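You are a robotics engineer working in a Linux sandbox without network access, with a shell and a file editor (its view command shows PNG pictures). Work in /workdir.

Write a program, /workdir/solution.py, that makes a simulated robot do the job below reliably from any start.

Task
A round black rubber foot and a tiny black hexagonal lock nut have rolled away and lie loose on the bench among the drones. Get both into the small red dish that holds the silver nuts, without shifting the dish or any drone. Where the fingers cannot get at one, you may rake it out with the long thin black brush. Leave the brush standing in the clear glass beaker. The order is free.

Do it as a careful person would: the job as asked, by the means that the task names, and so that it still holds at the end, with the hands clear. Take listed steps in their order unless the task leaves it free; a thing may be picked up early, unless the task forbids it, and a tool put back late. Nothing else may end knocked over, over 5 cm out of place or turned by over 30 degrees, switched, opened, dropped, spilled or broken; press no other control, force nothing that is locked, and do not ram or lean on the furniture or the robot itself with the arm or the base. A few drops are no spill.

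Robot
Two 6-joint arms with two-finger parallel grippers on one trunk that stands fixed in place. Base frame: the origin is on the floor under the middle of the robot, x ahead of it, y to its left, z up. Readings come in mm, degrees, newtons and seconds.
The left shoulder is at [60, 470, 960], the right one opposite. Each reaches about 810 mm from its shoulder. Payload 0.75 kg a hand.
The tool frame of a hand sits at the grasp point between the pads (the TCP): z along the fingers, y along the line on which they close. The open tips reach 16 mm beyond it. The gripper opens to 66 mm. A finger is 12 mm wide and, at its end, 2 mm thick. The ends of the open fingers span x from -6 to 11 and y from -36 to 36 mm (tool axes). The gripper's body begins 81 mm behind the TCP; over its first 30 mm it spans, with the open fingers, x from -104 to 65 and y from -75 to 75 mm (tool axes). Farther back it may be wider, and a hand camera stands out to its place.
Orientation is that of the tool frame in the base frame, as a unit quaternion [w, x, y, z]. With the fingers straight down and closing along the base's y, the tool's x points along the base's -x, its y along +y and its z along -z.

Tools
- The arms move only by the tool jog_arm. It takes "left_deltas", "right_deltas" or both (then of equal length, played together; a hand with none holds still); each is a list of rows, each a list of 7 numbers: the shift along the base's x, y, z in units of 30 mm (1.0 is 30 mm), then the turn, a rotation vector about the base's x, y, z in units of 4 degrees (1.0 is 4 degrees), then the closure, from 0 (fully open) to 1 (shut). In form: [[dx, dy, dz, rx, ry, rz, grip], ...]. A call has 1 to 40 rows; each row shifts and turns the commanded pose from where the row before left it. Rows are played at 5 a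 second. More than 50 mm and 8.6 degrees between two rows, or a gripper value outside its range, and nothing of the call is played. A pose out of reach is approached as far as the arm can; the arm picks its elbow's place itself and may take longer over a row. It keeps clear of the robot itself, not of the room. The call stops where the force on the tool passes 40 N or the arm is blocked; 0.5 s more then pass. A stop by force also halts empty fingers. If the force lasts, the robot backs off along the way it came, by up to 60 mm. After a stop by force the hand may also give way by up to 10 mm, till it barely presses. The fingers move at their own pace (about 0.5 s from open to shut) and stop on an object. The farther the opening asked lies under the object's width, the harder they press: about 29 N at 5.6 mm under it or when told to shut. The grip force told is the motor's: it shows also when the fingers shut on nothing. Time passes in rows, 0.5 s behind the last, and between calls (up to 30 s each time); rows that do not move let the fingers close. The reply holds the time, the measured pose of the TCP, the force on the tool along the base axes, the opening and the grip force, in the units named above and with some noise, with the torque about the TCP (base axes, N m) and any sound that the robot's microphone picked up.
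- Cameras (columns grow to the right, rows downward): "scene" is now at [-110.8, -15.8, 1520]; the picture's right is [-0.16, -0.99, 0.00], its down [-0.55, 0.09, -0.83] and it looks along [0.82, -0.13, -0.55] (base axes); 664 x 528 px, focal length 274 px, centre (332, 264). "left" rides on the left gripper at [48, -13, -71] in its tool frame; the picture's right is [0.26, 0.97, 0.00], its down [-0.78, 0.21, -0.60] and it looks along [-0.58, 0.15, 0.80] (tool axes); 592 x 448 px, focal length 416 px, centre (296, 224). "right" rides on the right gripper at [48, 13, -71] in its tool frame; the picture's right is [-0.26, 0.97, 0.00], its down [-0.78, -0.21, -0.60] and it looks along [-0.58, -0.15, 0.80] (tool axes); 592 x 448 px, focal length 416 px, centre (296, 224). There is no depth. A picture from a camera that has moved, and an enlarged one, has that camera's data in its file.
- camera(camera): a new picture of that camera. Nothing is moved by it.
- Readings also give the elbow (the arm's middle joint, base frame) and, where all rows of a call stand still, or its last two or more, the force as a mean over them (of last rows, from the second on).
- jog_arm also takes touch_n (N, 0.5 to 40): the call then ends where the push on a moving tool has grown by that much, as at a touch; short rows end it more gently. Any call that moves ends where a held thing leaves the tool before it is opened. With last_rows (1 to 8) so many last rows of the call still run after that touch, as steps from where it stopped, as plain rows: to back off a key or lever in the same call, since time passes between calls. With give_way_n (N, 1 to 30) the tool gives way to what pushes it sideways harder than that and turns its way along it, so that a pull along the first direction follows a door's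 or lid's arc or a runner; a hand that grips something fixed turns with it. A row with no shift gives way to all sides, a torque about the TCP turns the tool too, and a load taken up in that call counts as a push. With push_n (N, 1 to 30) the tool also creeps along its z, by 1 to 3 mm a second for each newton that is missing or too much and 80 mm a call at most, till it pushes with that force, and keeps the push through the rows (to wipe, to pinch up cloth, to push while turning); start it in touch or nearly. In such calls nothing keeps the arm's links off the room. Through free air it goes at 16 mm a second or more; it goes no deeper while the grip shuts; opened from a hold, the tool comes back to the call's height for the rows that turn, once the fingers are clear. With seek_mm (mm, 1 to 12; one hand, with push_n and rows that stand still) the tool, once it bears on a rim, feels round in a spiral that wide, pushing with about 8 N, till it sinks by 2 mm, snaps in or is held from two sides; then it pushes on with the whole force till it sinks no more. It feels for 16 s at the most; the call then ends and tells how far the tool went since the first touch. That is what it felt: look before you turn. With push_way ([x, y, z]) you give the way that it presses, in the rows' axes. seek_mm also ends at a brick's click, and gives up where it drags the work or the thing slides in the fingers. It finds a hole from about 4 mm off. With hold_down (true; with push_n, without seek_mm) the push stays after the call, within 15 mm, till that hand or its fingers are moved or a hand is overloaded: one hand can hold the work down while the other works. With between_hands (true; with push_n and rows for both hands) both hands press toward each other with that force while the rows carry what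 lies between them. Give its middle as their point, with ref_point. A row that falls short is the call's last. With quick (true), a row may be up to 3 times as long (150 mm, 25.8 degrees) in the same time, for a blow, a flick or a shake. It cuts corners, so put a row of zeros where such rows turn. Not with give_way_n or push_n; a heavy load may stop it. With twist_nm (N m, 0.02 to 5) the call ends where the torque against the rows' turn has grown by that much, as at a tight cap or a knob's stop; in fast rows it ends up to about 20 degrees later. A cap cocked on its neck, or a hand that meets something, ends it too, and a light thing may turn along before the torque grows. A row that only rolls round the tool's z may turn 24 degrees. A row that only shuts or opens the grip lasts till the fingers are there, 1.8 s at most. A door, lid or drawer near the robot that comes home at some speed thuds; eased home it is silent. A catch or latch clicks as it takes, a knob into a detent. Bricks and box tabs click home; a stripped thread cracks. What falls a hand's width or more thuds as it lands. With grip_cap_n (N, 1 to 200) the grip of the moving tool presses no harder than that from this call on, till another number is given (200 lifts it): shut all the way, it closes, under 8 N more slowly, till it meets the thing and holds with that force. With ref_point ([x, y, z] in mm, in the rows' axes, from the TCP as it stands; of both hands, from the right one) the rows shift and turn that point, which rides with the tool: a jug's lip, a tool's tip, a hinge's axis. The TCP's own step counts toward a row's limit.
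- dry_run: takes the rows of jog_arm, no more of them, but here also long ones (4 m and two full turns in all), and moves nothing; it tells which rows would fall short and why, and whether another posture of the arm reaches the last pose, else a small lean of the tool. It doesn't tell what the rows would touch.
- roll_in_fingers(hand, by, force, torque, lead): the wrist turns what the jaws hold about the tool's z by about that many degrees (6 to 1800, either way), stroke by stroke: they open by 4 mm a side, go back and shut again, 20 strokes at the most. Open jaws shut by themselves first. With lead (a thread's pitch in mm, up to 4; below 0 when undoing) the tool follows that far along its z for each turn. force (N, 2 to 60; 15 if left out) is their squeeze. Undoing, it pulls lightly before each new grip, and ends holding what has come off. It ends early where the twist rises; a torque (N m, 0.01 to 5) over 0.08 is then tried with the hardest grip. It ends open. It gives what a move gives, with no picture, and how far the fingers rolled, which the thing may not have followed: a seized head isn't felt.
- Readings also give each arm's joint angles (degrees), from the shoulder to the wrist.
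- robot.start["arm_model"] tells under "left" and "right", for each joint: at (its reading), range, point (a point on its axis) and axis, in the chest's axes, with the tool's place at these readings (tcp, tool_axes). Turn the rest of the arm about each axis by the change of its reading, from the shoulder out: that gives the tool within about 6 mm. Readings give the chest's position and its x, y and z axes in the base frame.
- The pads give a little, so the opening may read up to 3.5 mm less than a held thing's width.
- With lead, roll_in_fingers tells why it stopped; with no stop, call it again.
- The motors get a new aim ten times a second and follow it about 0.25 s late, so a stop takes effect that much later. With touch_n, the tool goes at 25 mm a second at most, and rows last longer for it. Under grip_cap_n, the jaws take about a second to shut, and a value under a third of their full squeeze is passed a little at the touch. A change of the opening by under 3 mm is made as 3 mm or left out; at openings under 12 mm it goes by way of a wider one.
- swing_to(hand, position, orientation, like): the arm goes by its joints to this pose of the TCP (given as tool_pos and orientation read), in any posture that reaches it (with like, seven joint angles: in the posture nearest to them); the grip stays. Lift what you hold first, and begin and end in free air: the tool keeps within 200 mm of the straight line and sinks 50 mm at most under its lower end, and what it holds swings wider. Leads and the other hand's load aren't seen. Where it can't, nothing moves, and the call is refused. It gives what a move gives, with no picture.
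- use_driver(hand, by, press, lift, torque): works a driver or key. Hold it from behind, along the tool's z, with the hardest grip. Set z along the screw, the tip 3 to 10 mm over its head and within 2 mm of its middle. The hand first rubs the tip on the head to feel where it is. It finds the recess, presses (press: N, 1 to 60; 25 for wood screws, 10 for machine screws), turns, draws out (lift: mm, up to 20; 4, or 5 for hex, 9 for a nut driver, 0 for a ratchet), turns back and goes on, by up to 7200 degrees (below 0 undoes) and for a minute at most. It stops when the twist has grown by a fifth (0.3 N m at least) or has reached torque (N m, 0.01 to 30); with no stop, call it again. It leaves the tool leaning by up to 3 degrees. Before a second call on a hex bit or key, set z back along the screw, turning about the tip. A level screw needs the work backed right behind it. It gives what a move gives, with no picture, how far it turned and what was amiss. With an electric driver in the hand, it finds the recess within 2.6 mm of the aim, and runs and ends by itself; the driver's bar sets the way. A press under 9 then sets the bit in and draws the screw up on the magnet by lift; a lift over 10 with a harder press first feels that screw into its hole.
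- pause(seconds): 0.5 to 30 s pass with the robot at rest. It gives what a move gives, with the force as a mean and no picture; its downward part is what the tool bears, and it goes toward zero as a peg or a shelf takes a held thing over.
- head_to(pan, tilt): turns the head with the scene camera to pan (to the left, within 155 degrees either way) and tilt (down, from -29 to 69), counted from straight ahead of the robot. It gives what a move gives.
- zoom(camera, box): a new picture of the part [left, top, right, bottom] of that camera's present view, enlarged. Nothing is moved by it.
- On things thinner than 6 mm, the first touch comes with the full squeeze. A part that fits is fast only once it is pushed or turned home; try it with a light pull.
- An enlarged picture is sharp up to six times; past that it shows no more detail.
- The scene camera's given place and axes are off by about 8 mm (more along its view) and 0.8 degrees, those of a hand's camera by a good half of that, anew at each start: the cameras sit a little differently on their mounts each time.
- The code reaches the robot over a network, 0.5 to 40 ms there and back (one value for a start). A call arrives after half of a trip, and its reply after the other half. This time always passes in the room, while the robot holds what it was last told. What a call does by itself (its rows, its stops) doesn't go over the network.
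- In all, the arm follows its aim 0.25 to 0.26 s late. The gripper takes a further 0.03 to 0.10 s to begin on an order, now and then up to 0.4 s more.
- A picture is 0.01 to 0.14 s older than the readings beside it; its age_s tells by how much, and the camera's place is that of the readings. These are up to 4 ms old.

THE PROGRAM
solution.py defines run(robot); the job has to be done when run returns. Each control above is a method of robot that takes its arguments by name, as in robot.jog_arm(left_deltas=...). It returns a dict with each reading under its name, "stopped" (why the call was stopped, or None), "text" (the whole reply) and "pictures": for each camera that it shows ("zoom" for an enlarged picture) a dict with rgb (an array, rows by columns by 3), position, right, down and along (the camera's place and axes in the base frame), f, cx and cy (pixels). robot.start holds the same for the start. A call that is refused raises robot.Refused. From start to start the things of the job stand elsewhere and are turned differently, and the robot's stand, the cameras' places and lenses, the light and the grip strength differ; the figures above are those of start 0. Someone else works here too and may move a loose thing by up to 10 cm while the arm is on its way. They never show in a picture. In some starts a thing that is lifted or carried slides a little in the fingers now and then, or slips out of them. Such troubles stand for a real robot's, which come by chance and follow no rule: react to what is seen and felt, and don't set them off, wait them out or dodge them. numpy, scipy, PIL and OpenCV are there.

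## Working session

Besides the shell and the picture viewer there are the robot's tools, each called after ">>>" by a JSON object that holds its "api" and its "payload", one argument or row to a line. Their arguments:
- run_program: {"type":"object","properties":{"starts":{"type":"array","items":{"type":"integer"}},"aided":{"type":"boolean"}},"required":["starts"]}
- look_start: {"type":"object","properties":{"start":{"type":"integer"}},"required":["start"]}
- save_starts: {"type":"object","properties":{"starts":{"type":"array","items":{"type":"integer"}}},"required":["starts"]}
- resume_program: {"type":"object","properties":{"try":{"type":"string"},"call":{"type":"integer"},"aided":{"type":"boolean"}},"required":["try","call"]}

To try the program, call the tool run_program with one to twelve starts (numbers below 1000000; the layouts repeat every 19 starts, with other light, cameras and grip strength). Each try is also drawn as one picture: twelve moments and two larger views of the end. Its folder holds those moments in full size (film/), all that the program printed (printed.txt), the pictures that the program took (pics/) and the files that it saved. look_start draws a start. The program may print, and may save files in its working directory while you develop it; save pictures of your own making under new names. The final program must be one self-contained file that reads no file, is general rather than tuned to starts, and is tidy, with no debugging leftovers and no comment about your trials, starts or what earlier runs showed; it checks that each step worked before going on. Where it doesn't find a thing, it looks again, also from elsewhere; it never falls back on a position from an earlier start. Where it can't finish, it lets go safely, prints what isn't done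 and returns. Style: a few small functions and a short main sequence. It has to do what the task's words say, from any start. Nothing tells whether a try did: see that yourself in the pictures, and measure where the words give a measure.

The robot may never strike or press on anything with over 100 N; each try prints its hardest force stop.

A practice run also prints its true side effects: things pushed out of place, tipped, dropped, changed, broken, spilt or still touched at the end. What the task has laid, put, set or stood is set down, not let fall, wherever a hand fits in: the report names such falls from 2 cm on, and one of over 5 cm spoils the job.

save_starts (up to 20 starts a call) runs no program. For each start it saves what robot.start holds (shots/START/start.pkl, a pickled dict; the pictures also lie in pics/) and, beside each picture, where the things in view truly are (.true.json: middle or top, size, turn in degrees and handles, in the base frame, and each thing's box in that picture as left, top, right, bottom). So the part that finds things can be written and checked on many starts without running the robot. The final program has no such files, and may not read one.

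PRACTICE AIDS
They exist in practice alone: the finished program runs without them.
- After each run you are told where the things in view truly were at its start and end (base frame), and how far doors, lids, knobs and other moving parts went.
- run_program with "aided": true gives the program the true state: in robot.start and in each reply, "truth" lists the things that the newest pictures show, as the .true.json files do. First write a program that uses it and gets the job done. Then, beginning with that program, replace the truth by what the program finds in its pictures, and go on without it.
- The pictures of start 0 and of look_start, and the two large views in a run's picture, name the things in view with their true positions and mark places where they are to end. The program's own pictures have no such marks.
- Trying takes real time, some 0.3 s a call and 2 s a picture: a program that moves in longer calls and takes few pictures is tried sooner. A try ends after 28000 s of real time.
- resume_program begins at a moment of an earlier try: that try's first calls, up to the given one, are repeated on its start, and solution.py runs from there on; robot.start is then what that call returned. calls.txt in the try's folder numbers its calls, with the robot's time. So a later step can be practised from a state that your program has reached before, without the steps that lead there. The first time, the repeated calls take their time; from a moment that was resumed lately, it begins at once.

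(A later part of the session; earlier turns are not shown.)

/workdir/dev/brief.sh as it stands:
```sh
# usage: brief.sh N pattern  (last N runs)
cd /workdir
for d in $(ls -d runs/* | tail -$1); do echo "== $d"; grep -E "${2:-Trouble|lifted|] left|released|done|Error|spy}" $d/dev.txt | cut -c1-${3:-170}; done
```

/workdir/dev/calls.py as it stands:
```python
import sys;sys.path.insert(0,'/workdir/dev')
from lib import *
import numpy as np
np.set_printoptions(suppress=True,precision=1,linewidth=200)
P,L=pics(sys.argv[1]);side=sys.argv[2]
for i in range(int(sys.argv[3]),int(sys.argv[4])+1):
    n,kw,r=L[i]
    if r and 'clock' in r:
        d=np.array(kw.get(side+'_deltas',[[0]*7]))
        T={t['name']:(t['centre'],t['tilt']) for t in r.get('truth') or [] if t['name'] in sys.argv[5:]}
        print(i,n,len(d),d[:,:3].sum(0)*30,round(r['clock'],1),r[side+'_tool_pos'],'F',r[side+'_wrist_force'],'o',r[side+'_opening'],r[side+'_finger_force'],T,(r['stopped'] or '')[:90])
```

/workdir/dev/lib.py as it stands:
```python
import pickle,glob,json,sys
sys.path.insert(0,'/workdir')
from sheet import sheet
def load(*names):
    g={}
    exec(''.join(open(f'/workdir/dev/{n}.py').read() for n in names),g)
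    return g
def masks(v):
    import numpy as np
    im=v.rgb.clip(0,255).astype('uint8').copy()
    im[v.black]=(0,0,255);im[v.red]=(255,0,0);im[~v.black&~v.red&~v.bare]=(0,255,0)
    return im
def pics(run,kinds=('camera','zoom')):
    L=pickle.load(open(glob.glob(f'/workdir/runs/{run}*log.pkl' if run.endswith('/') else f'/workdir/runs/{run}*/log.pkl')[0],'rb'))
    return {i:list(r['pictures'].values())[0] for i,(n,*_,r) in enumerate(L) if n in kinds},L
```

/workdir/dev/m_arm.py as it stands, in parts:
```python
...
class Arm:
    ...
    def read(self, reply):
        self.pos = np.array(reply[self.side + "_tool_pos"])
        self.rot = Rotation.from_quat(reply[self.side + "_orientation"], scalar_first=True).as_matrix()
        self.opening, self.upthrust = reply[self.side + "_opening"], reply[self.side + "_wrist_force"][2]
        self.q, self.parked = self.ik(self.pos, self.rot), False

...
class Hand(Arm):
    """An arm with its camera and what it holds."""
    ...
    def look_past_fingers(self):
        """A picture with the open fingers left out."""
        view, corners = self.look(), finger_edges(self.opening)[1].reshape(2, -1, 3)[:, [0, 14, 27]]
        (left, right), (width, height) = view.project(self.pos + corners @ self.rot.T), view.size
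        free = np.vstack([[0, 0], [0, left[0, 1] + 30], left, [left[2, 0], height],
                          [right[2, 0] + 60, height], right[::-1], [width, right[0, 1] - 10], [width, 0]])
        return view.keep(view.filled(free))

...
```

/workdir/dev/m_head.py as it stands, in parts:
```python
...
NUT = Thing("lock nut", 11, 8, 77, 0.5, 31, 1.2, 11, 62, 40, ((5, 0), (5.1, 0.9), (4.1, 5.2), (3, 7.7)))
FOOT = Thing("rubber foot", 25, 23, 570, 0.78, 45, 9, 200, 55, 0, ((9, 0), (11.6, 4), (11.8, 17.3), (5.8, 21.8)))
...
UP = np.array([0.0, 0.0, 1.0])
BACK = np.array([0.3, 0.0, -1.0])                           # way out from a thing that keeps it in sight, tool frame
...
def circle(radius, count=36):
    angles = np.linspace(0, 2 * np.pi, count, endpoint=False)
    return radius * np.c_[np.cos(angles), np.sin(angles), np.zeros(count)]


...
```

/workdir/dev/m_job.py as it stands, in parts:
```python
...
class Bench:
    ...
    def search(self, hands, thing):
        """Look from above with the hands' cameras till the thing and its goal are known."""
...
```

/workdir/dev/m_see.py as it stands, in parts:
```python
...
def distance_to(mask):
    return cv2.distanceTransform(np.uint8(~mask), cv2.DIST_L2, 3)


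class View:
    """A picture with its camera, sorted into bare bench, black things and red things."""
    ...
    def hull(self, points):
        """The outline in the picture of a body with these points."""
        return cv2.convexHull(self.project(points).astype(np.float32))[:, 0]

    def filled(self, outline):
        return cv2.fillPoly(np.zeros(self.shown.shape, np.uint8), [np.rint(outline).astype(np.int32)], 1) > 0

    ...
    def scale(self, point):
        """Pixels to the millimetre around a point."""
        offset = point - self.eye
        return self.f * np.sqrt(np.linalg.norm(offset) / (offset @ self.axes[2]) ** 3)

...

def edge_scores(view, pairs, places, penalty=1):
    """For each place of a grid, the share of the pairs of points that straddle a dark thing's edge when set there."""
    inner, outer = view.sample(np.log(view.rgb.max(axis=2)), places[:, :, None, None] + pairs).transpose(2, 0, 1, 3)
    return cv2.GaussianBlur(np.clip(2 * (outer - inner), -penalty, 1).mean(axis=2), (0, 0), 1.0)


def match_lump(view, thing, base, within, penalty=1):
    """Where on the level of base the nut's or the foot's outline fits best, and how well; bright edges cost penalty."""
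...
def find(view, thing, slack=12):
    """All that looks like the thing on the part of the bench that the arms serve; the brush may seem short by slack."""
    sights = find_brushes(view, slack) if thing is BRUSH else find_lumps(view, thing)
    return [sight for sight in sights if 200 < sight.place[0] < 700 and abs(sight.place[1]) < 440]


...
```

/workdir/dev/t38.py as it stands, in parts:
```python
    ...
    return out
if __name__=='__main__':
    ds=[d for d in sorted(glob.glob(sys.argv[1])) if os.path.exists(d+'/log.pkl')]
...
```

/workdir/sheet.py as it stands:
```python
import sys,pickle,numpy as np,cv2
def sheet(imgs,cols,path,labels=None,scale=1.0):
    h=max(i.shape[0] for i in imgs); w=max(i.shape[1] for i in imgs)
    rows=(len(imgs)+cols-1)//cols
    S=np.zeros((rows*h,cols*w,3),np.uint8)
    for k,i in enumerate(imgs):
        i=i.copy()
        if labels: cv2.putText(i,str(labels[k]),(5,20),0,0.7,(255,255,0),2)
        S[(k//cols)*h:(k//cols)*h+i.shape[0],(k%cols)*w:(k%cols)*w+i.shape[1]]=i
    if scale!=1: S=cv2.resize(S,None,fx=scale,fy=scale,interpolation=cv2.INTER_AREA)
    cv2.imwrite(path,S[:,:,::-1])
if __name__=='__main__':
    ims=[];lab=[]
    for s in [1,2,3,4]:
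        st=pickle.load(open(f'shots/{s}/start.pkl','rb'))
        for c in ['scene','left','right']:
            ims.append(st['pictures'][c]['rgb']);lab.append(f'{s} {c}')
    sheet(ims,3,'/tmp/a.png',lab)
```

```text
truly, parts that move: cargo drone motor turns from 0 (shut) to 360 (open) degrees: -0 at the start, -0 to -0 on the way, -0 at the end; long-range drone motor turns from 0 (shut) to 360 (open) degrees: 0 at the start, 0 to 0 on the way, 0 at the end; cargo drone motor turns from 0 (shut) to 360 (open) degrees: -0 at the start, -0 to -0 on the way, -0 at the end; cargo drone motor turns from 0 (shut) to 360 (open) degrees: -0 at the start, -0 to -0 on the way, -0 at the end; long-range drone motor turns from 0 (shut) to 360 (open) degrees: 0 at the start, 0 to 0 on the way, 0 at the end; long-range drone motor turns from 0 (shut) to 360 (open) degrees: 0 at the start, 0 to 0 on the way, 0 at the end; long-range drone motor turns from 0 (shut) to 360 (open) degrees: 0 at the start, 0 to 0 on the way, 0 at the end; cargo drone motor turns from 0 (shut) to 360 (open) degrees: -0 at the start, -0 to -0 on the way, -0 at the end

start 74: the program ran to its end; ended at 188 s after 148 calls; force stops 0; side effects: none; picture: runs/035_start74/film.png
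truly, at the start (base frame, mm): rubber foot middle [324.0, -52.0, 911.0], turned 154.0 degrees; nut dish middle [447.0, 22.0, 911.0], turned 159.0 degrees; lock nut middle [360.0, -263.0, 904.0], turned -70.0 degrees; flux brush middle [347.0, 102.0, 906.0], turned -90.0 degrees; lab beaker middle [398.0, 318.0, 947.0], turned -74.0 degrees; cargo drone tracking ball middle [362.0, -559.0, 1109.0], turned 178.0 degrees; cargo drone tracking ball middle [361.0, -543.0, 1076.0], turned 178.0 degrees; screw-on propeller middle [323.0, -475.0, 1000.0], turned -90.0 degrees; cargo drone motor middle [329.0, -486.0, 987.0], turned to -0.0 degrees (shut 0.0, open 360.0); propeller nut middle [362.0, -468.0, 938.0], turned -90.0 degrees; long-range drone motor middle [362.0, -468.0, 920.0], turned to 0.0 degrees (shut 0.0, open 360.0); cargo drone middle [439.0, -628.0, 1000.0], turned 178.0 degrees; screw-on propeller middle [535.0, -482.0, 1000.0], turned -90.0 degrees; cargo drone motor middle [541.0, -493.0, 987.0], turned to -0.0 degrees (shut 0.0, open 360.0); long-range drone middle [485.0, -355.0, 945.0], turned -94.0 degrees; cargo drone tracking ball middle [567.0, -586.0, 1000.0], turned 178.0 degrees
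truly, at the end (base frame, mm): rubber foot middle [463.0, 20.0, 913.0], turned 168.0 degrees; nut dish middle [447.0, 22.0, 911.0], turned 159.0 degrees; lock nut middle [436.0, 25.0, 906.0], turned 28.0 degrees; flux brush middle [413.0, 297.0, 972.0], turned 138.0 degrees; lab beaker middle [397.0, 318.0, 947.0], turned -74.0 degrees; cargo drone tracking ball middle [362.0, -559.0, 1109.0], turned 178.0 degrees; cargo drone tracking ball middle [361.0, -543.0, 1076.0], turned 178.0 degrees; screw-on propeller middle [323.0, -475.0, 1000.0], turned -90.0 degrees; cargo drone motor middle [329.0, -486.0, 987.0], turned to -0.0 degrees (shut 0.0, open 360.0); propeller nut middle [362.0, -468.0, 938.0], turned -90.0 degrees; long-range drone motor middle [362.0, -468.0, 920.0], turned to 0.0 degrees (shut 0.0, open 360.0); cargo drone middle [439.0, -628.0, 1000.0], turned 178.0 degrees; screw-on propeller middle [535.0, -482.0, 1000.0], turned -90.0 degrees; cargo drone motor middle [541.0, -493.0, 987.0], turned to -0.0 degrees (shut 0.0, open 360.0); propeller nut middle [391.0, -225.0, 938.0], turned -90.0 degrees; long-range drone middle [485.0, -355.0, 945.0], turned -94.0 degrees
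truly, parts that move: cargo drone motor turns from 0 (shut) to 360 (open) degrees: -0 at the start, -0 to -0 on the way, -0 at the end; long-range drone motor turns from 0 (shut) to 360 (open) degrees: 0 at the start, 0 to 0 on the way, 0 at the end; cargo drone motor turns from 0 (shut) to 360 (open) degrees: -0 at the start, -0 to -0 on the way, -0 at the end; long-range drone motor turns from 0 (shut) to 360 (open) degrees: 0 at the start, 0 to 0 on the way, 0 at the end; long-range drone motor turns from 0 (shut) to 360 (open) degrees: 0 at the start, 0 to 0 on the way, 0 at the end; cargo drone motor turns from 0 (shut) to 360 (open) degrees: -0 at the start, -0 to -0 on the way, -0 at the end; long-range drone motor turns from 0 (shut) to 360 (open) degrees: 0 at the start, 0 to 0 on the way, 0 at the end; box clasp turns from 0 (shut) to 120 (open) degrees: 0 at the start, 0 to 0 on the way, 0 at the end

start 75: the program ran to its end; ended at 196 s after 158 calls; force stops 0; side effects: none; picture: runs/035_start75/film.png
truly, at the start (base frame, mm): rubber foot middle [363.0, -22.0, 911.0], turned 38.0 degrees; nut dish middle [390.0, 81.0, 911.0], turned -89.0 degrees; flux brush middle [297.0, 202.0, 906.0], turned -90.0 degrees; lab beaker middle [418.0, 295.0, 947.0], turned -112.0 degrees; cargo drone tracking ball middle [312.0, -459.0, 1109.0], turned 178.0 degrees; cargo drone tracking ball middle [311.0, -443.0, 1076.0], turned 178.0 degrees; screw-on propeller middle [273.0, -375.0, 1000.0], turned -90.0 degrees; cargo drone motor middle [279.0, -386.0, 987.0], turned to -0.0 degrees (shut 0.0, open 360.0); cargo drone middle [389.0, -528.0, 1000.0], turned 178.0 degrees; propeller nut middle [312.0, -368.0, 938.0], turned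 -90.0 degrees; screw-on propeller middle [260.0, -670.0, 1000.0], turned -90.0 degrees; screw-on propeller middle [485.0, -382.0, 1000.0], turned -90.0 degrees; long-range drone motor middle [312.0, -368.0, 920.0], turned to 0.0 degrees (shut 0.0, open 360.0); cargo drone motor middle [270.0, -663.0, 987.0], turned to -0.0 degrees (shut 0.0, open 360.0); cargo drone motor middle [491.0, -393.0, 987.0], turned to -0.0 degrees (shut 0.0, open 360.0); cargo drone tracking ball middle [517.0, -486.0, 1000.0], turned 178.0 degrees
truly, at the end (base frame, mm): rubber foot middle [388.0, 95.0, 913.0], turned 82.0 degrees; nut dish middle [390.0, 81.0, 911.0], turned -89.0 degrees; lock nut middle [399.0, 76.0, 906.0], turned -44.0 degrees; flux brush middle [430.0, 272.0, 972.0], turned 139.0 degrees; lab beaker middle [418.0, 295.0, 947.0], turned -112.0 degrees; cargo drone tracking ball middle [312.0, -459.0, 1109.0], turned 178.0 degrees; cargo drone tracking ball middle [311.0, -443.0, 1076.0], turned 178.0 degrees; screw-on propeller middle [273.0, -375.0, 1000.0], turned -90.0 degrees; cargo drone motor middle [279.0, -386.0, 987.0], turned to -0.0 degrees (shut 0.0, open 360.0); cargo drone middle [389.0, -528.0, 1000.0], turned 178.0 degrees; long-range drone motor middle [312.0, -368.0, 920.0], turned to 0.0 degrees (shut 0.0, open 360.0); screw-on propeller middle [260.0, -670.0, 1000.0], turned -90.0 degrees; screw-on propeller middle [485.0, -382.0, 1000.0], turned -90.0 degrees; cargo drone motor middle [270.0, -663.0, 987.0], turned to -0.0 degrees (shut 0.0, open 360.0); cargo drone motor middle [491.0, -393.0, 987.0], turned to -0.0 degrees (shut 0.0, open 360.0); cargo drone tracking ball middle [517.0, -486.0, 1000.0], turned 178.0 degrees
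truly, parts that move: cargo drone motor turns from 0 (shut) to 360 (open) degrees: -0 at the start, -0 to -0 on the way, -0 at the end; long-range drone motor turns from 0 (shut) to 360 (open) degrees: 0 at the start, 0 to 0 on the way, 0 at the end; cargo drone motor turns from 0 (shut) to 360 (open) degrees: -0 at the start, -0 to -0 on the way, -0 at the end; cargo drone motor turns from 0 (shut) to 360 (open) degrees: -0 at the start, -0 to -0 on the way, -0 at the end; long-range drone motor turns from 0 (shut) to 360 (open) degrees: 0 at the start, 0 to 0 on the way, 0 at the end; long-range drone motor turns from 0 (shut) to 360 (open) degrees: 0 at the start, 0 to 0 on the way, 0 at the end; long-range drone motor turns from 0 (shut) to 360 (open) degrees: 0 at the start, 0 to 0 on the way, 0 at the end; cargo drone motor turns from 0 (shut) to 360 (open) degrees: -0 at the start, -0 to -0 on the way, -0 at the end

start 76: the program ran to its end; ended at 182 s after 140 calls; force stops 0; side effects: none; picture: runs/035_start76/film.png
truly, at the start (base frame, mm): rubber foot middle [480.0, -165.0, 911.0], turned -97.0 degrees; nut dish middle [513.0, -24.0, 911.0], turned 171.0 degrees; lock nut middle [410.0, -263.0, 904.0], turned -70.0 degrees; flux brush middle [397.0, 102.0, 906.0], turned -90.0 degrees; lab beaker middle [582.0, 111.0, 947.0], turned -136.0 degrees; propeller nut middle [441.0, -225.0, 938.0], turned -90.0 degrees; long-range drone motor middle [441.0, -225.0, 920.0], turned to 0.0 degrees (shut 0.0, open 360.0); screw-on propeller middle [373.0, -475.0, 1000.0], turned -90.0 degrees; cargo drone motor middle [379.0, -486.0, 987.0], turned to -0.0 degrees (shut 0.0, open 360.0); long-range drone middle [535.0,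 -355.0, 945.0], turned -94.0 degrees; propeller nut middle [412.0, -468.0, 938.0], turned -90.0 degrees; cargo drone tracking ball middle [412.0, -559.0, 1109.0], turned 178.0 degrees; propeller middle [582.0, -191.0, 904.0], turned 157.0 degrees; long-range drone motor middle [412.0, -468.0, 920.0], turned to 0.0 degrees (shut 0.0, open 360.0); propeller nut middle [640.0, -236.0, 938.0], turned -90.0 degrees; long-range drone motor middle [640.0, -236.0, 920.0], turned to 0.0 degrees (shut 0.0, open 360.0)
truly, at the end (base frame, mm): rubber foot middle [530.0, -21.0, 913.0], turned -64.0 degrees; nut dish middle [513.0, -24.0, 911.0], turned 171.0 degrees; lock nut middle [506.0, -26.0, 906.0], turned -14.0 degrees; flux brush middle [584.0, 91.0, 977.0], turned 107.0 degrees; lab beaker middle [582.0, 111.0, 947.0], turned -136.0 degrees; cargo drone tracking ball middle [412.0, -559.0, 1109.0], turned 178.0 degrees; cargo drone tracking ball middle [411.0, -543.0, 1076.0], turned 178.0 degrees; screw-on propeller middle [373.0, -475.0, 1000.0], turned -90.0 degrees; cargo drone motor middle [379.0, -486.0, 987.0], turned to -0.0 degrees (shut 0.0, open 360.0); propeller nut middle [412.0, -468.0, 938.0], turned -90.0 degrees; long-range drone motor middle [412.0, -468.0, 920.0], turned to 0.0 degrees (shut 0.0, open 360.0); cargo drone middle [489.0, -628.0, 1000.0], turned 178.0 degrees; propeller nut middle [441.0, -225.0, 938.0], turned -90.0 degrees; screw-on propeller middle [585.0, -482.0, 1000.0], turned -90.0 degrees; cargo drone motor middle [591.0, -493.0, 987.0], turned to -0.0 degrees (shut 0.0, open 360.0); long-range drone motor middle [441.0, -225.0, 920.0], turned to 0.0 degrees (shut 0.0, open 360.0)
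truly, parts that move: long-range drone motor turns from 0 (shut) to 360 (open) degrees: 0 at the start, 0 to 0 on the way, 0 at the end; cargo drone motor turns from 0 (shut) to 360 (open) degrees: -0 at the start, -0 to -0 on the way, -0 at the end; long-range drone motor turns from 0 (shut) to 360 (open) degrees: 0 at the start, 0 to 0 on the way, 0 at the end; long-range drone motor turns from 0 (shut) to 360 (open) degrees: 0 at the start, 0 to 0 on the way, 0 at the end; cargo drone motor turns from 0 (shut) to 360 (open) degrees: -0 at the start, -0 to -0 on the way, -0 at the end; cargo drone motor turns from 0 (shut) to 360 (open) degrees: -0 at the start, -0 to -0 on the way, -0 at the end; long-range drone motor turns from 0 (shut) to 360 (open) degrees: 0 at the start, 0 to 0 on the way, 0 at the end; training drone motor turns from 0 (shut) to 360 (open) degrees: -0 at the start, -0 to -0 on the way, -0 at the end

start 77: the program ran to its end; ended at 195 s after 157 calls; force stops 0; side effects: none; picture: runs/035_start77/film.png
truly, at the start (base frame, mm): rubber foot middle [453.0, -201.0, 911.0], turned 180.0 degrees; nut dish middle [494.0, -38.0, 911.0], turned -73.0 degrees; lock nut middle [410.0, -313.0, 904.0], turned -70.0 degrees; flux brush middle [397.0, 52.0, 906.0], turned -90.0 degrees; lab beaker middle [624.0, 220.0, 947.0], turned 159.0 degrees; propeller nut middle [441.0, -275.0, 938.0], turned -90.0 degrees; long-range drone motor middle [441.0, -275.0, 920.0], turned to 0.0 degrees (shut 0.0, open 360.0); screw-on propeller middle [373.0, -525.0, 1000.0], turned -90.0 degrees; cargo drone motor middle [379.0, -536.0, 987.0], turned to -0.0 degrees (shut 0.0, open 360.0); long-range drone middle [535.0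, -405.0, 945.0], turned -94.0 degrees; propeller middle [582.0, -241.0, 904.0], turned 157.0 degrees; propeller nut middle [640.0, -286.0, 938.0], turned -90.0 degrees; cargo drone tracking ball middle [411.0, -593.0, 1076.0], turned 178.0 degrees; calibration key middle [655.0, 563.0, 945.0], slid to -0.0 (shut 0.0, open 2.0); long-range drone motor middle [412.0, -518.0, 920.0], turned to 0.0 degrees (shut 0.0, open 360.0); long-range drone motor middle [640.0, -286.0, 920.0], turned to 0.0 degrees (shut 0.0, open 360.0)
truly, at the end (base frame, mm): rubber foot middle [488.0, -22.0, 913.0], turned 177.0 degrees; nut dish middle [493.0, -38.0, 911.0], turned -73.0 degrees; lock nut middle [495.0, -47.0, 906.0], turned 62.0 degrees; flux brush middle [621.0, 194.0, 974.0], turned 112.0 degrees; lab beaker middle [624.0, 221.0, 947.0], turned 158.0 degrees; cargo drone tracking ball middle [412.0, -609.0, 1109.0], turned 178.0 degrees; screw-on propeller middle [373.0, -525.0, 1000.0], turned -90.0 degrees; cargo drone motor middle [379.0, -536.0, 987.0], turned to -0.0 degrees (shut 0.0, open 360.0); propeller nut middle [412.0, -518.0, 938.0], turned -90.0 degrees; long-range drone motor middle [412.0, -518.0, 920.0], turned to 0.0 degrees (shut 0.0, open 360.0); propeller nut middle [441.0, -275.0, 938.0], turned -90.0 degrees; long-range drone motor middle [441.0, -275.0, 920.0], turned to 0.0 degrees (shut 0.0, open 360.0); long-range drone middle [535.0, -405.0, 945.0], turned -94.0 degrees; screw-on propeller middle [585.0, -532.0, 1000.0], turned -90.0 degrees; cargo drone middle [489.0, -678.0, 1000.0], turned 178.0 degrees; cargo drone motor middle [591.0, -543.0, 987.0], turned to -0.0 degrees (shut 0.0, open 360.0)
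truly, parts that move: long-range drone motor turns from 0 (shut) to 360 (open) degrees: 0 at the start, 0 to 0 on the way, 0 at the end; cargo drone motor turns from 0 (shut) to 360 (open) degrees: -0 at the start, -0 to -0 on the way, -0 at the end; calibration key slides from 0 (shut) to 2 (open) mm: -0 at the start, -0 to -0 on the way, -0 at the end; long-range drone motor turns from 0 (shut) to 360 (open) degrees: 0 at the start, 0 to 0 on the way, 0 at the end; long-range drone motor turns from 0 (shut) to 360 (open) degrees: 0 at the start, 0 to 0 on the way, 0 at the end; cargo drone motor turns from 0 (shut) to 360 (open) degrees: -0 at the start, -0 to -0 on the way, -0 at the end; cargo drone motor turns from 0 (shut) to 360 (open) degrees: -0 at the start, -0 to -0 on the way, -0 at the end; box clasp turns from 0 (shut) to 120 (open) degrees: 0 at the start, 0 to 0 on the way, 0 at the end

start 78: the program ran to its end; ended at 176 s after 143 calls; force stops 0; side effects: none; picture: runs/035_start78/film.png
truly, at the start (base frame, mm): rubber foot middle [389.0, -117.0, 911.0], turned -82.0 degrees; nut dish middle [480.0, -120.0, 911.0], turned -90.0 degrees; lock nut middle [360.0, -313.0, 904.0], turned -70.0 degrees; flux brush middle [347.0, 52.0, 906.0], turned -90.0 degrees; lab beaker middle [434.0, 258.0, 947.0], turned 36.0 degrees; propeller nut middle [391.0, -275.0, 938.0], turned -90.0 degrees; long-range drone motor middle [391.0, -275.0, 920.0], turned to 0.0 degrees (shut 0.0, open 360.0); spare nut middle [461.0, -118.0, 906.0], turned -67.0 degrees; spare nut middle [468.0, -141.0, 906.0], turned -84.0 degrees; spare nut middle [463.0, -92.0, 906.0], turned -71.0 degrees; spare nut middle [494.0, -144.0, 906.0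], turned -55.0 degrees; spare nut middle [497.0, -121.0, 906.0], turned -41.0 degrees; spare nut middle [496.0, -98.0, 906.0], turned -75.0 degrees; propeller middle [532.0, -241.0, 904.0], turned 157.0 degrees; long-range drone middle [485.0, -405.0, 945.0], turned -94.0 degrees; propeller nut middle [590.0, -286.0, 938.0], turned -90.0 degrees
truly, at the end (base frame, mm): rubber foot middle [478.0, -109.0, 913.0], turned -79.0 degrees; nut dish middle [482.0, -120.0, 911.0], turned -90.0 degrees; lock nut middle [493.0, -145.0, 906.0], turned -3.0 degrees; flux brush middle [445.0, 237.0, 972.0], turned 121.0 degrees; lab beaker middle [434.0, 258.0, 947.0], turned 36.0 degrees; cargo drone tracking ball middle [362.0, -609.0, 1109.0], turned 178.0 degrees; cargo drone tracking ball middle [361.0, -593.0, 1076.0], turned 178.0 degrees; screw-on propeller middle [323.0, -525.0, 1000.0], turned -90.0 degrees; cargo drone motor middle [329.0, -536.0, 987.0], turned to -0.0 degrees (shut 0.0, open 360.0); propeller nut middle [362.0, -518.0, 938.0], turned -90.0 degrees; long-range drone motor middle [362.0, -518.0, 920.0], turned to 0.0 degrees (shut 0.0, open 360.0); propeller nut middle [391.0, -275.0, 938.0], turned -90.0 degrees; long-range drone motor middle [391.0, -275.0, 920.0], turned to 0.0 degrees (shut 0.0, open 360.0); long-range drone middle [485.0, -405.0, 945.0], turned -94.0 degrees; screw-on propeller middle [535.0, -532.0, 1000.0], turned -90.0 degrees; cargo drone motor middle [541.0, -543.0, 987.0], turned to -0.0 degrees (shut 0.0, open 360.0)
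truly, parts that move: long-range drone motor turns from 0 (shut) to 360 (open) degrees: 0 at the start, 0 to 0 on the way, 0 at the end; cargo drone motor turns from 0 (shut) to 360 (open) degrees: -0 at the start, -0 to -0 on the way, -0 at the end; long-range drone motor turns from 0 (shut) to 360 (open) degrees: 0 at the start, 0 to 0 on the way, 0 at the end; long-range drone motor turns from 0 (shut) to 360 (open) degrees: 0 at the start, 0 to 0 on the way, 0 at the end; cargo drone motor turns from 0 (shut) to 360 (open) degrees: -0 at the start, -0 to -0 on the way, -0 at the end; long-range drone motor turns from 0 (shut) to 360 (open) degrees: 0 at the start, 0 to 0 on the way, 0 at the end; cargo drone motor turns from 0 (shut) to 360 (open) degrees: -0 at the start, -0 to -0 on the way, -0 at the end; long-range drone motor turns from 0 (shut) to 360 (open) degrees: 0 at the start, 0 to 0 on the way, 0 at the end
```

```bash
cd /workdir; sh dev/brief.sh 12 "Trouble|done|Error|spy" 120 | grep -v "All done"
```

```text
== runs/035_start62
Trouble: stopped in row 8 (left hand): the held thing left the tool; the commanded pose is now the measured one
== runs/035_start68
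== runs/035_start69
== runs/035_start70
Trouble: the rubber foot is no longer before the fingers
Trouble: the rubber foot is not where it was seen
Trouble: the rubber foot is not where it was seen
Trouble: the rubber foot or its goal is nowhere in sight
Trouble: the rubber foot is not where it was seen
== runs/035_start71
Trouble: the brush is no longer before the fingers
== runs/035_start72
== runs/035_start73
Trouble: stopped in row 15 (right hand): the held thing left the tool; the commanded pose is now the measured one
Trouble: the brush is not where it was seen
Trouble: the brush or its goal is nowhere in sight
== runs/035_start74
== runs/035_start75
Trouble: the lock nut is no longer before the fingers
== runs/035_start76
== runs/035_start77
Trouble: the rubber foot is no longer before the fingers
== runs/035_start78
Trouble: stopped in row 2 (right hand): the held thing left the tool; the commanded pose is now the measured one
```

```bash
cd /workdir; for s in 70 73; do echo == $s; grep -E "Trouble|plan|locate|lifted|] left |bench" runs/035_start$s/dev.txt | sed -E 's/beaker.*sights/s/' | cut -c1-150 | uniq -f2 | tail -n +5; done; for s in 62 78; do grep -B3 -A2 Trouble runs/035_start$s/dev.txt | cut -c1-170; done
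```

```text
== 70
[45 56] left lock nut ('err', ([ 1. , -5.8]), 'z', 902.0, 'tilt', 0, 'dish', [460.0, 38.0])
[53 63] bench scene s [[], [[317.0, -108.0]], [[327.0, 193.0]]] placed ['l']
[53 63] plan rubber foot 10.0 left tilt 30 swing 0 elbow 62
[56 70] locate rubber foot [ 2.9 18.   0. ] ('true', [326.0, -104.0, 911.0], 0, ([ -6.4,  14.2, -11. ]))
Trouble: the rubber foot is no longer before the fingers
[66 81] bench scene s [[], [[338.0, -187.0]], [[327.0, 193.0]]] placed ['l']
[66 81] plan rubber foot 11.0 right tilt 30 swing -20 elbow 125
[69 86] locate rubber foot None None
Trouble: the rubber foot is not where it was seen
[77 92] bench scene s [[], [], [[327.0, 193.0]]] placed ['l']
[80 96] bench right s [[], [], [[327.0, 193.0]]] placed ['l']
[98 121] bench left s [[], [], [[327.0, 193.0]]] placed ['l']
[101 124] bench left s [[], [[603.0, -317.0]], [[327.0, 193.0]]] placed ['l']
[103 130] plan rubber foot 30.4 right tilt 25 swing 60 elbow 64
[106 135] locate rubber foot None None
Trouble: the rubber foot is not where it was seen
[114 142] bench scene s [[], [], [[327.0, 193.0]]] placed ['l']
[114 142] plan brush 1.0 left tilt 30 swing -45 elbow 122 inward -30
[117 148] locate brush [ 3.  -1.7  0. ] ('true', [347.0, 152.0, 906.0], 90, ([-16.5,  38.8,  -6. ]))
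[132 168] lifted brush 5.8 base [22.5 -0.   7.7] shift [13.3  2.7  5.8]
[160 204] bench scene s [[], [], []] placed ['b', 'l']
[163 208] bench right s [[], [], []] placed ['b', 'l']
[181 234] bench left s [[], [], []] placed ['b', 'l']
Trouble: the rubber foot or its goal is nowhere in sight
[202 257] bench scene s [[], [[338.0, -187.0]], []] placed ['b', 'l']
[202 257] plan rubber foot 11.0 right tilt 30 swing -20 elbow 125
[205 262] locate rubber foot None None
Trouble: the rubber foot is not where it was seen
[213 268] bench scene s [[], [], []] placed ['b', 'l']
[216 272] bench right s [[], [], []] placed ['b', 'l']
[221 278] bench right s [[], [[344.0, -193.0]], [[233.0, -109.0]]] placed ['b', 'l']
[223 282] plan rubber foot 39.0 right tilt 25 swing 0 elbow 123
[226 286] locate rubber foot [-0.9 -1.6  0. ] ('true', [348.0, -184.0, 911.0], 0, ([ -5.2, -10.4, -11. ]))
[249 314] lifted rubber foot 21.1 base [ 5.5  0.  24.2] shift [ 4.   2.9 -1.6]
[261 329] left rubber foot ('err', ([ 2. , -0.2]), 'z', 902.0, 'tilt', 0, 'dish', [460.0, 38.0])
[269 336] bench scene s [[], [], []] placed ['b', 'r', 'l']
== 73
Trouble: stopped in row 15 (right hand): the held thing left the tool; the commanded pose is now the measured one
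[43 57] bench scene s [[[457.0, -121.0]], [[419.0, 63.0]], [[349.0, 220.0]]] placed []
[43 57] plan lock nut 1.7 right tilt 5 swing 0 elbow 68
[46 63] locate lock nut [-25.3 -10.4   0. ] ('true', [434.0, -133.0, 904.0], 98, ([-2.4,  2. , -4. ]))
[67 88] lifted lock nut 7.4 base [ 3.6  0.  17.3] shift [-21.  -14.1   1.8]
[78 103] left lock nut ('err', ([-5., -1.]), 'z', 901.0, 'tilt', 98, 'dish', [480.0, -20.0])
[86 109] bench scene s [[], [[419.0, 63.0]], [[349.0, 220.0]]] placed ['l']
[86 109] plan rubber foot 14.2 left tilt 30 swing 60 elbow 75
[89 116] locate rubber foot [-38.3 -19.8   0. ] ('true', [404.0, 45.0, 911.0], 0, ([-23.3,  -1.9, -11. ]))
[119 152] lifted rubber foot 23.2 base [ 9. -0. 23.] shift [-21.2 -13.6  -3.7]
[130 164] left rubber foot ('err', ([-1.,  3.]), 'z', 902.0, 'tilt', 0, 'dish', [480.0, -20.0])
[138 171] bench scene s [[], [], [[349.0, 220.0]]] placed ['r', 'l']
[138 171] plan brush 1.0 left tilt 30 swing -49 elbow 121 inward -60
[141 177] locate brush None None
Trouble: the brush is not where it was seen
[149 184] bench scene s [[], [], []] placed ['r', 'l']
[151 188] bench left s [[], [], []] placed ['r', 'l']
[168 214] bench right s [[], [], []] placed ['r', 'l']
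Trouble: the brush or its goal is nowhere in sight
[189 237] bench scene s [[], [], [[349.0, 220.0]]] placed ['r', 'l']
[189 237] plan brush 1.0 left tilt 30 swing -49 elbow 121 inward -60
[192 243] locate brush [-11.3 -43.3   0. ] ('true', [347.0, 152.0, 906.0], 90, ([-9.2, 24.5, -6. ]))
[207 264] lifted brush 5.9 base [22.2 -0.   7.9] shift [ -5.8 -24.8   7.5]
[232 297] bench scene s [[], [], [[485.0, 166.0]]] placed ['b', 'r', 'l']
[75 93] centred 902.9 [ 0.3  0.1 -1.2]
[78 99] lifted rubber foot 20.3 base [ 9.6  0.  27.7] shift [-12.6   2.1   2.9]
[78 99] spot [10.  0.  0.] -8.4 left tilt 25 swing -15 elbow 54
Trouble: stopped in row 8 (left hand): the held thing left the tool; the commanded pose is now the measured one
[79 102] letting go rubber foot 0.0 ('err', ([-0.2, 13.9]), 'z', 897.0, 'tilt', 98, 'dish', [494.0, 27.0])
[88 110] contents r(-12,-19) l(-23,-3) l(-26,-14) s(28,16) s(1,18) s(22,-16) s(-21,12)
[34 40] spot [-23.  -2.   0.] -7.1 right tilt 5 swing -45 elbow 58
[36 44] dish [-2.1 -1.5  0.7] twist [ 0.6  1.3 -1.9] seen 198 ('true', [480.0, -120.0, 911.0], 0, ([  0. ,  -5.6, -10.4]))
[38 46] dish [-1.1 -0.1 -1.5] twist [ 0.8  1.2 -1.9] seen 190 ('true', [480.0, -120.0, 911.0], 0, ([ -0. ,  -5.3, -11.3]))
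Trouble: stopped in row 2 (right hand): the held thing left the tool; the commanded pose is now the measured one
[43 52] letting go lock nut 0.0 ('err', ([-2., -9.]), 'z', 902.0, 'tilt', 0, 'dish', [482.0, -120.0])
[52 60] contents l(-25,-9) s(-23,-28) s(-22,11) s(-1,-18) s(28,16) s(21,-17) s(1,17)
```

```bash
cd /workdir; python3 dev/calls.py 035_start78/ right 37 43 'lock nut' 'nut dish' | cut -c1-230; python3 - <<'E'
import sys;sys.path.insert(0,'/workdir/dev')
from lib import *
globals().update(load('m_head','m_see'))
P,L=pics('035_start70/');Q,L=pics('035_start73/');print([k for k in Q if 140<k<170])
ks=[P[69],P[226],Q[141],Q[192]]+[Q[k] for k in Q if 152<k<161][:4]
sheet([k['rgb'] for k in ks[:4]]+[masks(View(k)) for k in ks[:4]]+[masks(View(k)) for k in ks[4:]],4,'/tmp/b.png',list(range(12)),0.8)
E
```

```text
37 jog_arm 3 [  2.9  -3.3 -34.8] 45.6 [449.9, -146.2, 967.4] F [2.5, 3.7, 6.2] o 7.3 16.8 {'nut dish': ([480.0, -120.0, 911.0], 0), 'lock nut': ([450.0, -143.0, 950.0], 3)} 
39 jog_arm 4 [34.3 -1.2 -1.8] 47.0 [482.3, -148.3, 959.5] F [0.7, 3.2, 3.4] o 7.3 16.9 {'nut dish': ([480.0, -120.0, 911.0], 0), 'lock nut': ([483.0, -145.0, 942.0], 3)} 
40 jog_arm 4 [  0.   -1.2 -27.4] 48.4 [483.5, -148.6, 935.1] F [5.5, 4.7, 5.6] o 7.3 16.5 {'nut dish': ([480.0, -120.0, 911.0], 0), 'lock nut': ([484.0, -146.0, 918.0], 3)} 
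41 jog_arm 3 [ 0.   0.2 -5.8] 49.5 [484.2, -148.2, 931.4] F [5.2, 2.6, 5.7] o 7.3 16.9 {'nut dish': ([480.0, -120.0, 911.0], 0), 'lock nut': ([485.0, -145.0, 914.0], 3)} 
42 jog_arm 2 [ 0.   0.  -5.2] 50.4 [484.0, -148.2, 927.4] F [4.4, 4.0, 8.9] o 7.3 16.6 {'nut dish': ([482.0, -120.0, 911.0], 0), 'lock nut': ([485.0, -145.0, 910.0], 31)} 
43 jog_arm 2 [ 0.   0.  -1.2] 51.7 [483.5, -148.3, 924.6] F [-3.5, -0.9, -2.6] o 0.0 0.0 {'nut dish': ([482.0, -120.0, 911.0], 0), 'lock nut': ([493.0, -145.0, 906.0], 0)} stopped in row 2 (right hand): the held thing left the too
[141, 145, 146, 147, 148, 149, 151, 153, 155, 157, 159, 161, 163, 167, 168]
```

View /tmp/b.png

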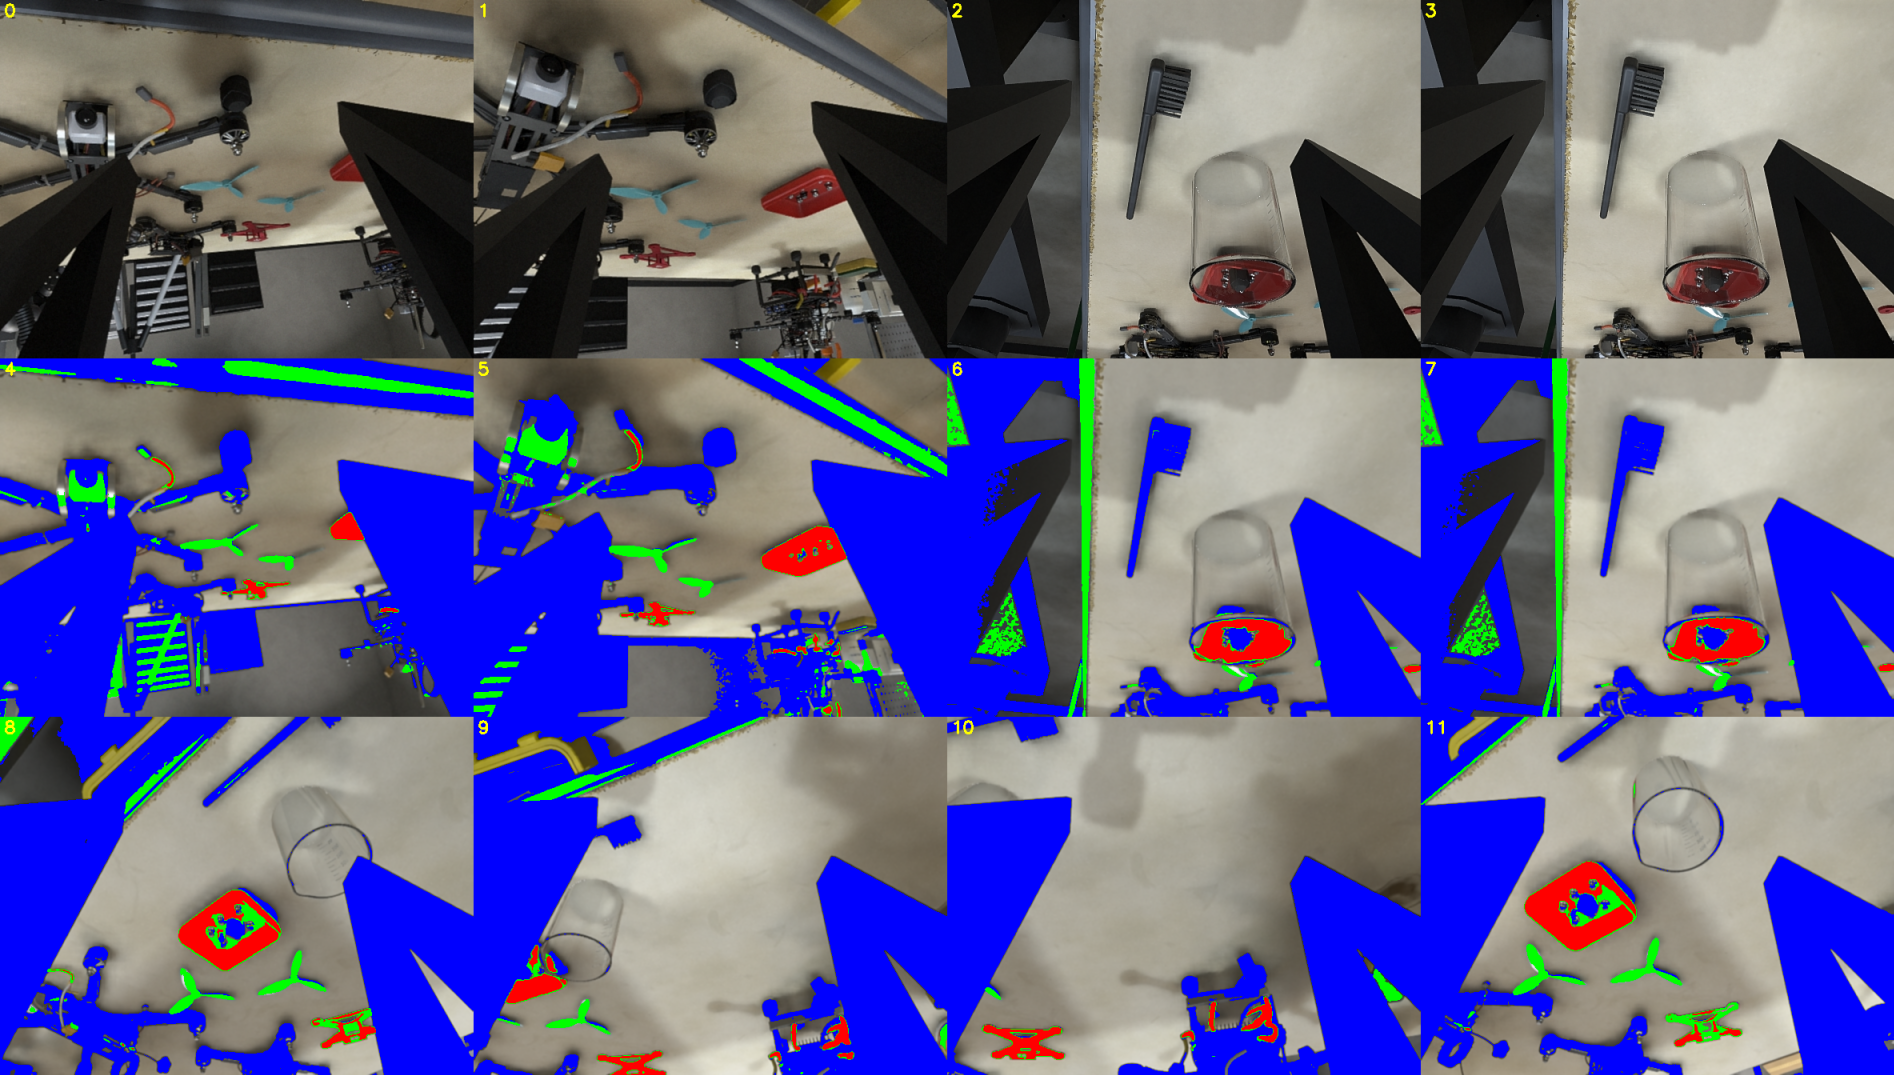

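```bash
cd /workdir; cat > dev/t39.py <<'E'
import sys;sys.path.insert(0,'/workdir/dev')
from lib import *
import numpy as np,os,types,re
from multiprocessing import Pool
globals().update(load('m_head','m_see','m_arm'))
np.set_printoptions(suppress=True,precision=2,linewidth=200)
def scoremap(view,thing,base,within,step=1):
    g=dict(globals());box={}
    def es(*a,**k):
        r=edge_scores(*a,**k);box.setdefault('s',[]).append(r);box['p']=a[2];return r
    match_lump.__globals__['edge_scores']=es
    try: match_lump(view,thing,base,within)
    finally: match_lump.__globals__['edge_scores']=edge_scores
    return box['p'],np.max(box['s'],axis=0)
def one(d):
    out=[];L=pickle.load(open(d+'/log.pkl','rb'));T={};rb=types.SimpleNamespace(start=L[0][2]);H={s:Hand(rb,s) for s in('left','right')}
    loc={int(m[1]):m[2] for m in re.finditer(r'\[(\d+) \d+\] locate (lock nut|rubber foot)',open(d+'/dev.txt').read())}
    for i,(n,kw,r) in enumerate(L):
        for t in r.get('truth') or []: T[t['name']]=t
        if n=='jog_arm':
            for h in H.values(): h.read(r)
        if i in loc and n=='camera' and loc[i] in T:
            thing=NUT if loc[i]=='lock nut' else FOOT;rb.camera=lambda **k:r
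            v=H[kw['camera']].look_past_fingers();tp=np.r_[T[loc[i]]['centre'][:2],900]
            S=[s for s in find(v,thing) if np.linalg.norm(s.place-tp)<35]
            p,s=scoremap(v,thing,tp,45)
            c=S[0].place if S else tp;dist=np.linalg.norm(p-c,axis=2)
            near=dist<(4 if S else 25);far=(dist>thing.width*(1 if S else 2.2))&(np.linalg.norm(p-tp,axis=2)<45)
            out.append((d[14:],i,thing.name,bool(S),float(s[near].max()),float(s[far].max(initial=0)),T[loc[i]]['tilt']))
    return out
if __name__=='__main__':
    ds=[d for d in sorted(glob.glob(sys.argv[1])) if os.path.exists(d+'/dev.txt')]
    with Pool(2) as p: A=sum(p.map(one,ds),[])
    for k in 'lock nut','rubber foot':
        S=np.array([a[4:6] for a in A if a[2]==k and a[3]]);print(k,len(S));print(np.percentile(S,[0,2,10,50,90,98,100],axis=0).T)
    for a in A:
        if not a[3] or a[5]>0.5: print(a[:4],round(a[4],2),round(a[5],2),a[6])
E
OMP_NUM_THREADS=1 timeout 570 python3 dev/t39.py '/workdir/runs/03[2-9]*'; cat runs/03*/dev.txt | grep -E "locate .*\[ *-?[0-9]" | python3 -c "
import sys,re,numpy as np
D={}
for l in sys.stdin:
    m=re.search(r'locate (\D+?) \[ *(\S+) +(\S+)',l);D.setdefault(m[1],[]).append(np.hypot(float(m[2]),float(m[3])))
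for k,v in D.items(): print(k,len(v),np.percentile(v,[50,90,95]).round(),np.sort(v)[-6:].round())"
```

```text
lock nut 53
[[0.63 0.67 0.72 0.78 0.85 0.86 0.86]
 [0.05 0.1  0.25 0.43 0.58 0.66 0.69]]
rubber foot 51
[[0.91 0.91 0.93 0.97 0.98 0.99 0.99]
 [0.04 0.07 0.11 0.18 0.28 0.57 0.71]]
('032_start41', 57, 'rubber foot', True) 0.97 0.57 0
('032_start47', 13, 'lock nut', True) 0.75 0.52 0
('032_start49', 13, 'lock nut', True) 0.78 0.56 0
('033_start40', 13, 'lock nut', True) 0.78 0.66 0
('033_start40', 113, 'rubber foot', False) 0.93 0.0 0
('033_start40', 254, 'rubber foot', False) 0.94 0.0 0
('033_start42', 13, 'lock nut', True) 0.82 0.58 0
('033_start55', 13, 'lock nut', True) 0.82 0.53 0
('033_start57', 13, 'lock nut', True) 0.75 0.63 0
('034_start40', 13, 'lock nut', True) 0.84 0.69 0
('034_start58', 13, 'lock nut', True) 0.8 0.54 0
('034_start59', 13, 'lock nut', True) 0.86 0.58 0
('034_start66', 13, 'lock nut', True) 0.77 0.6 0
('034_start67', 13, 'lock nut', True) 0.81 0.51 0
('035_start62', 13, 'lock nut', True) 0.82 0.56 0
('035_start70', 13, 'lock nut', True) 0.72 0.55 0
('035_start70', 69, 'rubber foot', False) 0.82 0.0 0
('035_start70', 106, 'rubber foot', False) 0.0 0.0 0
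('035_start70', 205, 'rubber foot', False) 0.79 0.0 0
('035_start70', 226, 'rubber foot', True) 0.97 0.71 0
('035_start74', 13, 'lock nut', True) 0.78 0.6 0
('035_start76', 13, 'lock nut', True) 0.77 0.58 0
('035_start77', 13, 'lock nut', True) 0.85 0.57 0
('035_start78', 13, 'lock nut', True) 0.72 0.58 0
lock nut 74 [14. 28. 30.] [29. 30. 31. 33. 37. 41.]
rubber foot 65 [13. 29. 31.] [30. 31. 31. 43. 43. 44.]
brush 66 [15. 30. 40.] [31. 35. 41. 44. 45. 45.]
```

```bash
cd /workdir; grep -h -E "contents|spot" runs/035_start78/dev.txt | head -3; for d in runs/03[45]*; do grep -h -m1 -E "\] spot" $d/dev.txt | cut -d' ' -f3-12 | tr '\n' ' '; grep -m1 -h "left lock" $d/dev.txt | cut -d' ' -f6-10; done; grep -m1 contents runs/035_start77/dev.txt
```

```text
[10 7] contents s(-25,-15) s(-22,10) s(21,-17) s(1,17) s(-2,-19) s(27,15)
[34 40] spot [-23.  -2.   0.] -7.1 right tilt 5 swing -45 elbow 58
[52 60] contents l(-25,-9) s(-23,-28) s(-22,11) s(-1,-18) s(28,16) s(21,-17) s(1,17)
spot [-25.  -2.   0.] -6.0 right tilt ('err', ([-4., -1.]), 'z', 902.0,
spot [-13.  -3.   0.] -0.7 right tilt ('err', ([-1.6, -1.1]), 'z', 902.0,
spot [-22.  -2.   0.] -3.7 right tilt ('err', ([3.3, 2.5]), 'z', 902.0,
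spot [-23.  -2.   0.] -7.8 right tilt ('err', ([-2.,  0.]), 'z',
spot [-14.  -3.   0.] -0.9 right tilt ('err', ([-0.1, -1.5]), 'z', 902.0,
spot [-23.  -2.   0.] -7.6 right tilt ('err', ([ 0.8, -1.8]), 'z',
spot [-22.  -1.   0.] 0.0 right tilt ('err', ([-4.5, -3.7]), 'z', 902.0,
spot [13.  3.  0.] -0.3 right tilt 35 ('err', ([ 8., -5.]), 'z',
spot [10. -3.  0.] -4.3 right tilt 25 swing ('err', ([9. , 3.5]), 'z',
spot [13.  1.  0.] -0.5 right tilt 31 ('err', ([ 4.1, -0.3]), 'z',
spot [-26.  -2.   0.] -1.0 right tilt ('err', ([-1.7,  0.4]), 'z',
spot [12.  0.  0.] -0.9 right tilt 35 ('err', ([ 1.1, -2.9]), 'z',
spot [-22.  -2.   0.] 0.6 right tilt ('err', ([-0. , -3.3]), 'z',
spot [13.  2.  0.] -1.9 right tilt 30 ('err', ([6., 1.]), 'z', 902.0,
spot [-12.  -5.   0.] -4.7 right tilt ('err', ([-1.6,  4.7]), 'z',
spot [-13.  -2.   0.] -1.1 right tilt ('err', ([ 1. , -5.8]),
spot [14.  2.  0.] -3.2 right tilt 20 ('err', ([5.2, 3.1]), 'z', 899.0,
spot [-22.  -2.   0.] -5.2 right tilt ('err', ([2., 3.]), 'z', 902.0,
spot [-12.   1.   0.] -3.1 right ('err', ([-5., -1.]), 'z', 901.0,
spot [11.  3.  0.] -2.6 right tilt 26 ('err', ([ 0.3, -1.9]), 'z',
spot [-11.   0.   0.] 2.1 right ('err', ([ 5.8, -8.9]), 'z',
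spot [9. 2. 0.] -2.5 right tilt 30 swing -25 ('err', ([-2.4,  1.1]), 'z',
spot [-12.   1.   0.] -4.2 right ('err', ([ 2.8, -0.3]), 'z',
spot [-23.  -2.   0.] -7.1 right tilt [10 7] contents s(-25,-15) s(-22,11) s(1,17) s(-1,-18) s(28,16) s(22,-17)
```

```bash
cd /workdir; cat > dev/t40.py <<'E'
import sys;sys.path.insert(0,'/workdir/dev')
from lib import *
import numpy as np,os,types,re
globals().update(load('m_head','m_see','m_arm'))
np.set_printoptions(suppress=True,precision=0,linewidth=200)
ims=[];lab=[]
for d in sorted(glob.glob('/workdir/runs/0[23]*')):
    if not os.path.exists(d+'/dev.txt'): continue
    loc={int(m[1]):m[2] for m in re.finditer(r'\[(\d+) \d+\] locate (lock nut|rubber foot) None',open(d+'/dev.txt').read())}
    if not loc: continue
    L=pickle.load(open(d+'/log.pkl','rb'));T={};rb=types.SimpleNamespace(start=L[0][2]);H={s:Hand(rb,s) for s in('left','right')}
    for i,(n,kw,r) in enumerate(L):
        for t in r.get('truth') or []: T[t['name']]=t
        if n=='jog_arm':
            for h in H.values(): h.read(r)
        if i in loc and n=='camera':
            thing=NUT if loc[i]=='lock nut' else FOOT;rb.camera=lambda **k:r;h=H[kw['camera']]
            v=h.look_past_fingers();w=h.rot@BACK;tip=h.pos+h.rot@[2.5,0,14];tp=tip-w*(tip[2]-903-thing.hover)/w[2];tp[2]=900
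            p,s=match_lump(v,thing,tp,35)
            inside=v.filled(v.hull(np.vstack([circle(r_)+p+z*UP for r_,z in thing.rings])));away=distance_to(inside)/v.scale(p)
            wire=v.ridge[(away > 2.5) & (away < 6)].max(initial=0)
            e=np.linalg.norm((p-T[loc[i]]['centre'])[:2]) if loc[i] in T else -1
            print(d[14:],i,thing.name,p[:2],'score %.2f wire %.2f black %.2f err %.0f'%(s,wire,v.black[inside].mean() if inside.any() else 0,e))
E
python3 dev/t40.py
```

```text
024_start16 56 rubber foot [380.  42.] score 0.42 wire 0.02 black 0.81 err 24
033_start40 77 rubber foot [412. -77.] score 0.97 wire 0.06 black 1.00 err 7
033_start40 113 rubber foot [413. -77.] score 0.93 wire 0.04 black 0.99 err 7
033_start40 218 rubber foot [413. -77.] score 0.94 wire 0.07 black 0.99 err 7
033_start40 254 rubber foot [413. -77.] score 0.94 wire 0.04 black 0.99 err 7
035_start70 69 rubber foot [ 343. -199.] score 0.82 wire 0.08 black 0.98 err 16
035_start70 106 rubber foot [ 576. -287.] score 0.18 wire 0.54 black 0.05 err 250
035_start70 205 rubber foot [ 343. -199.] score 0.78 wire 0.07 black 0.97 err 16
```

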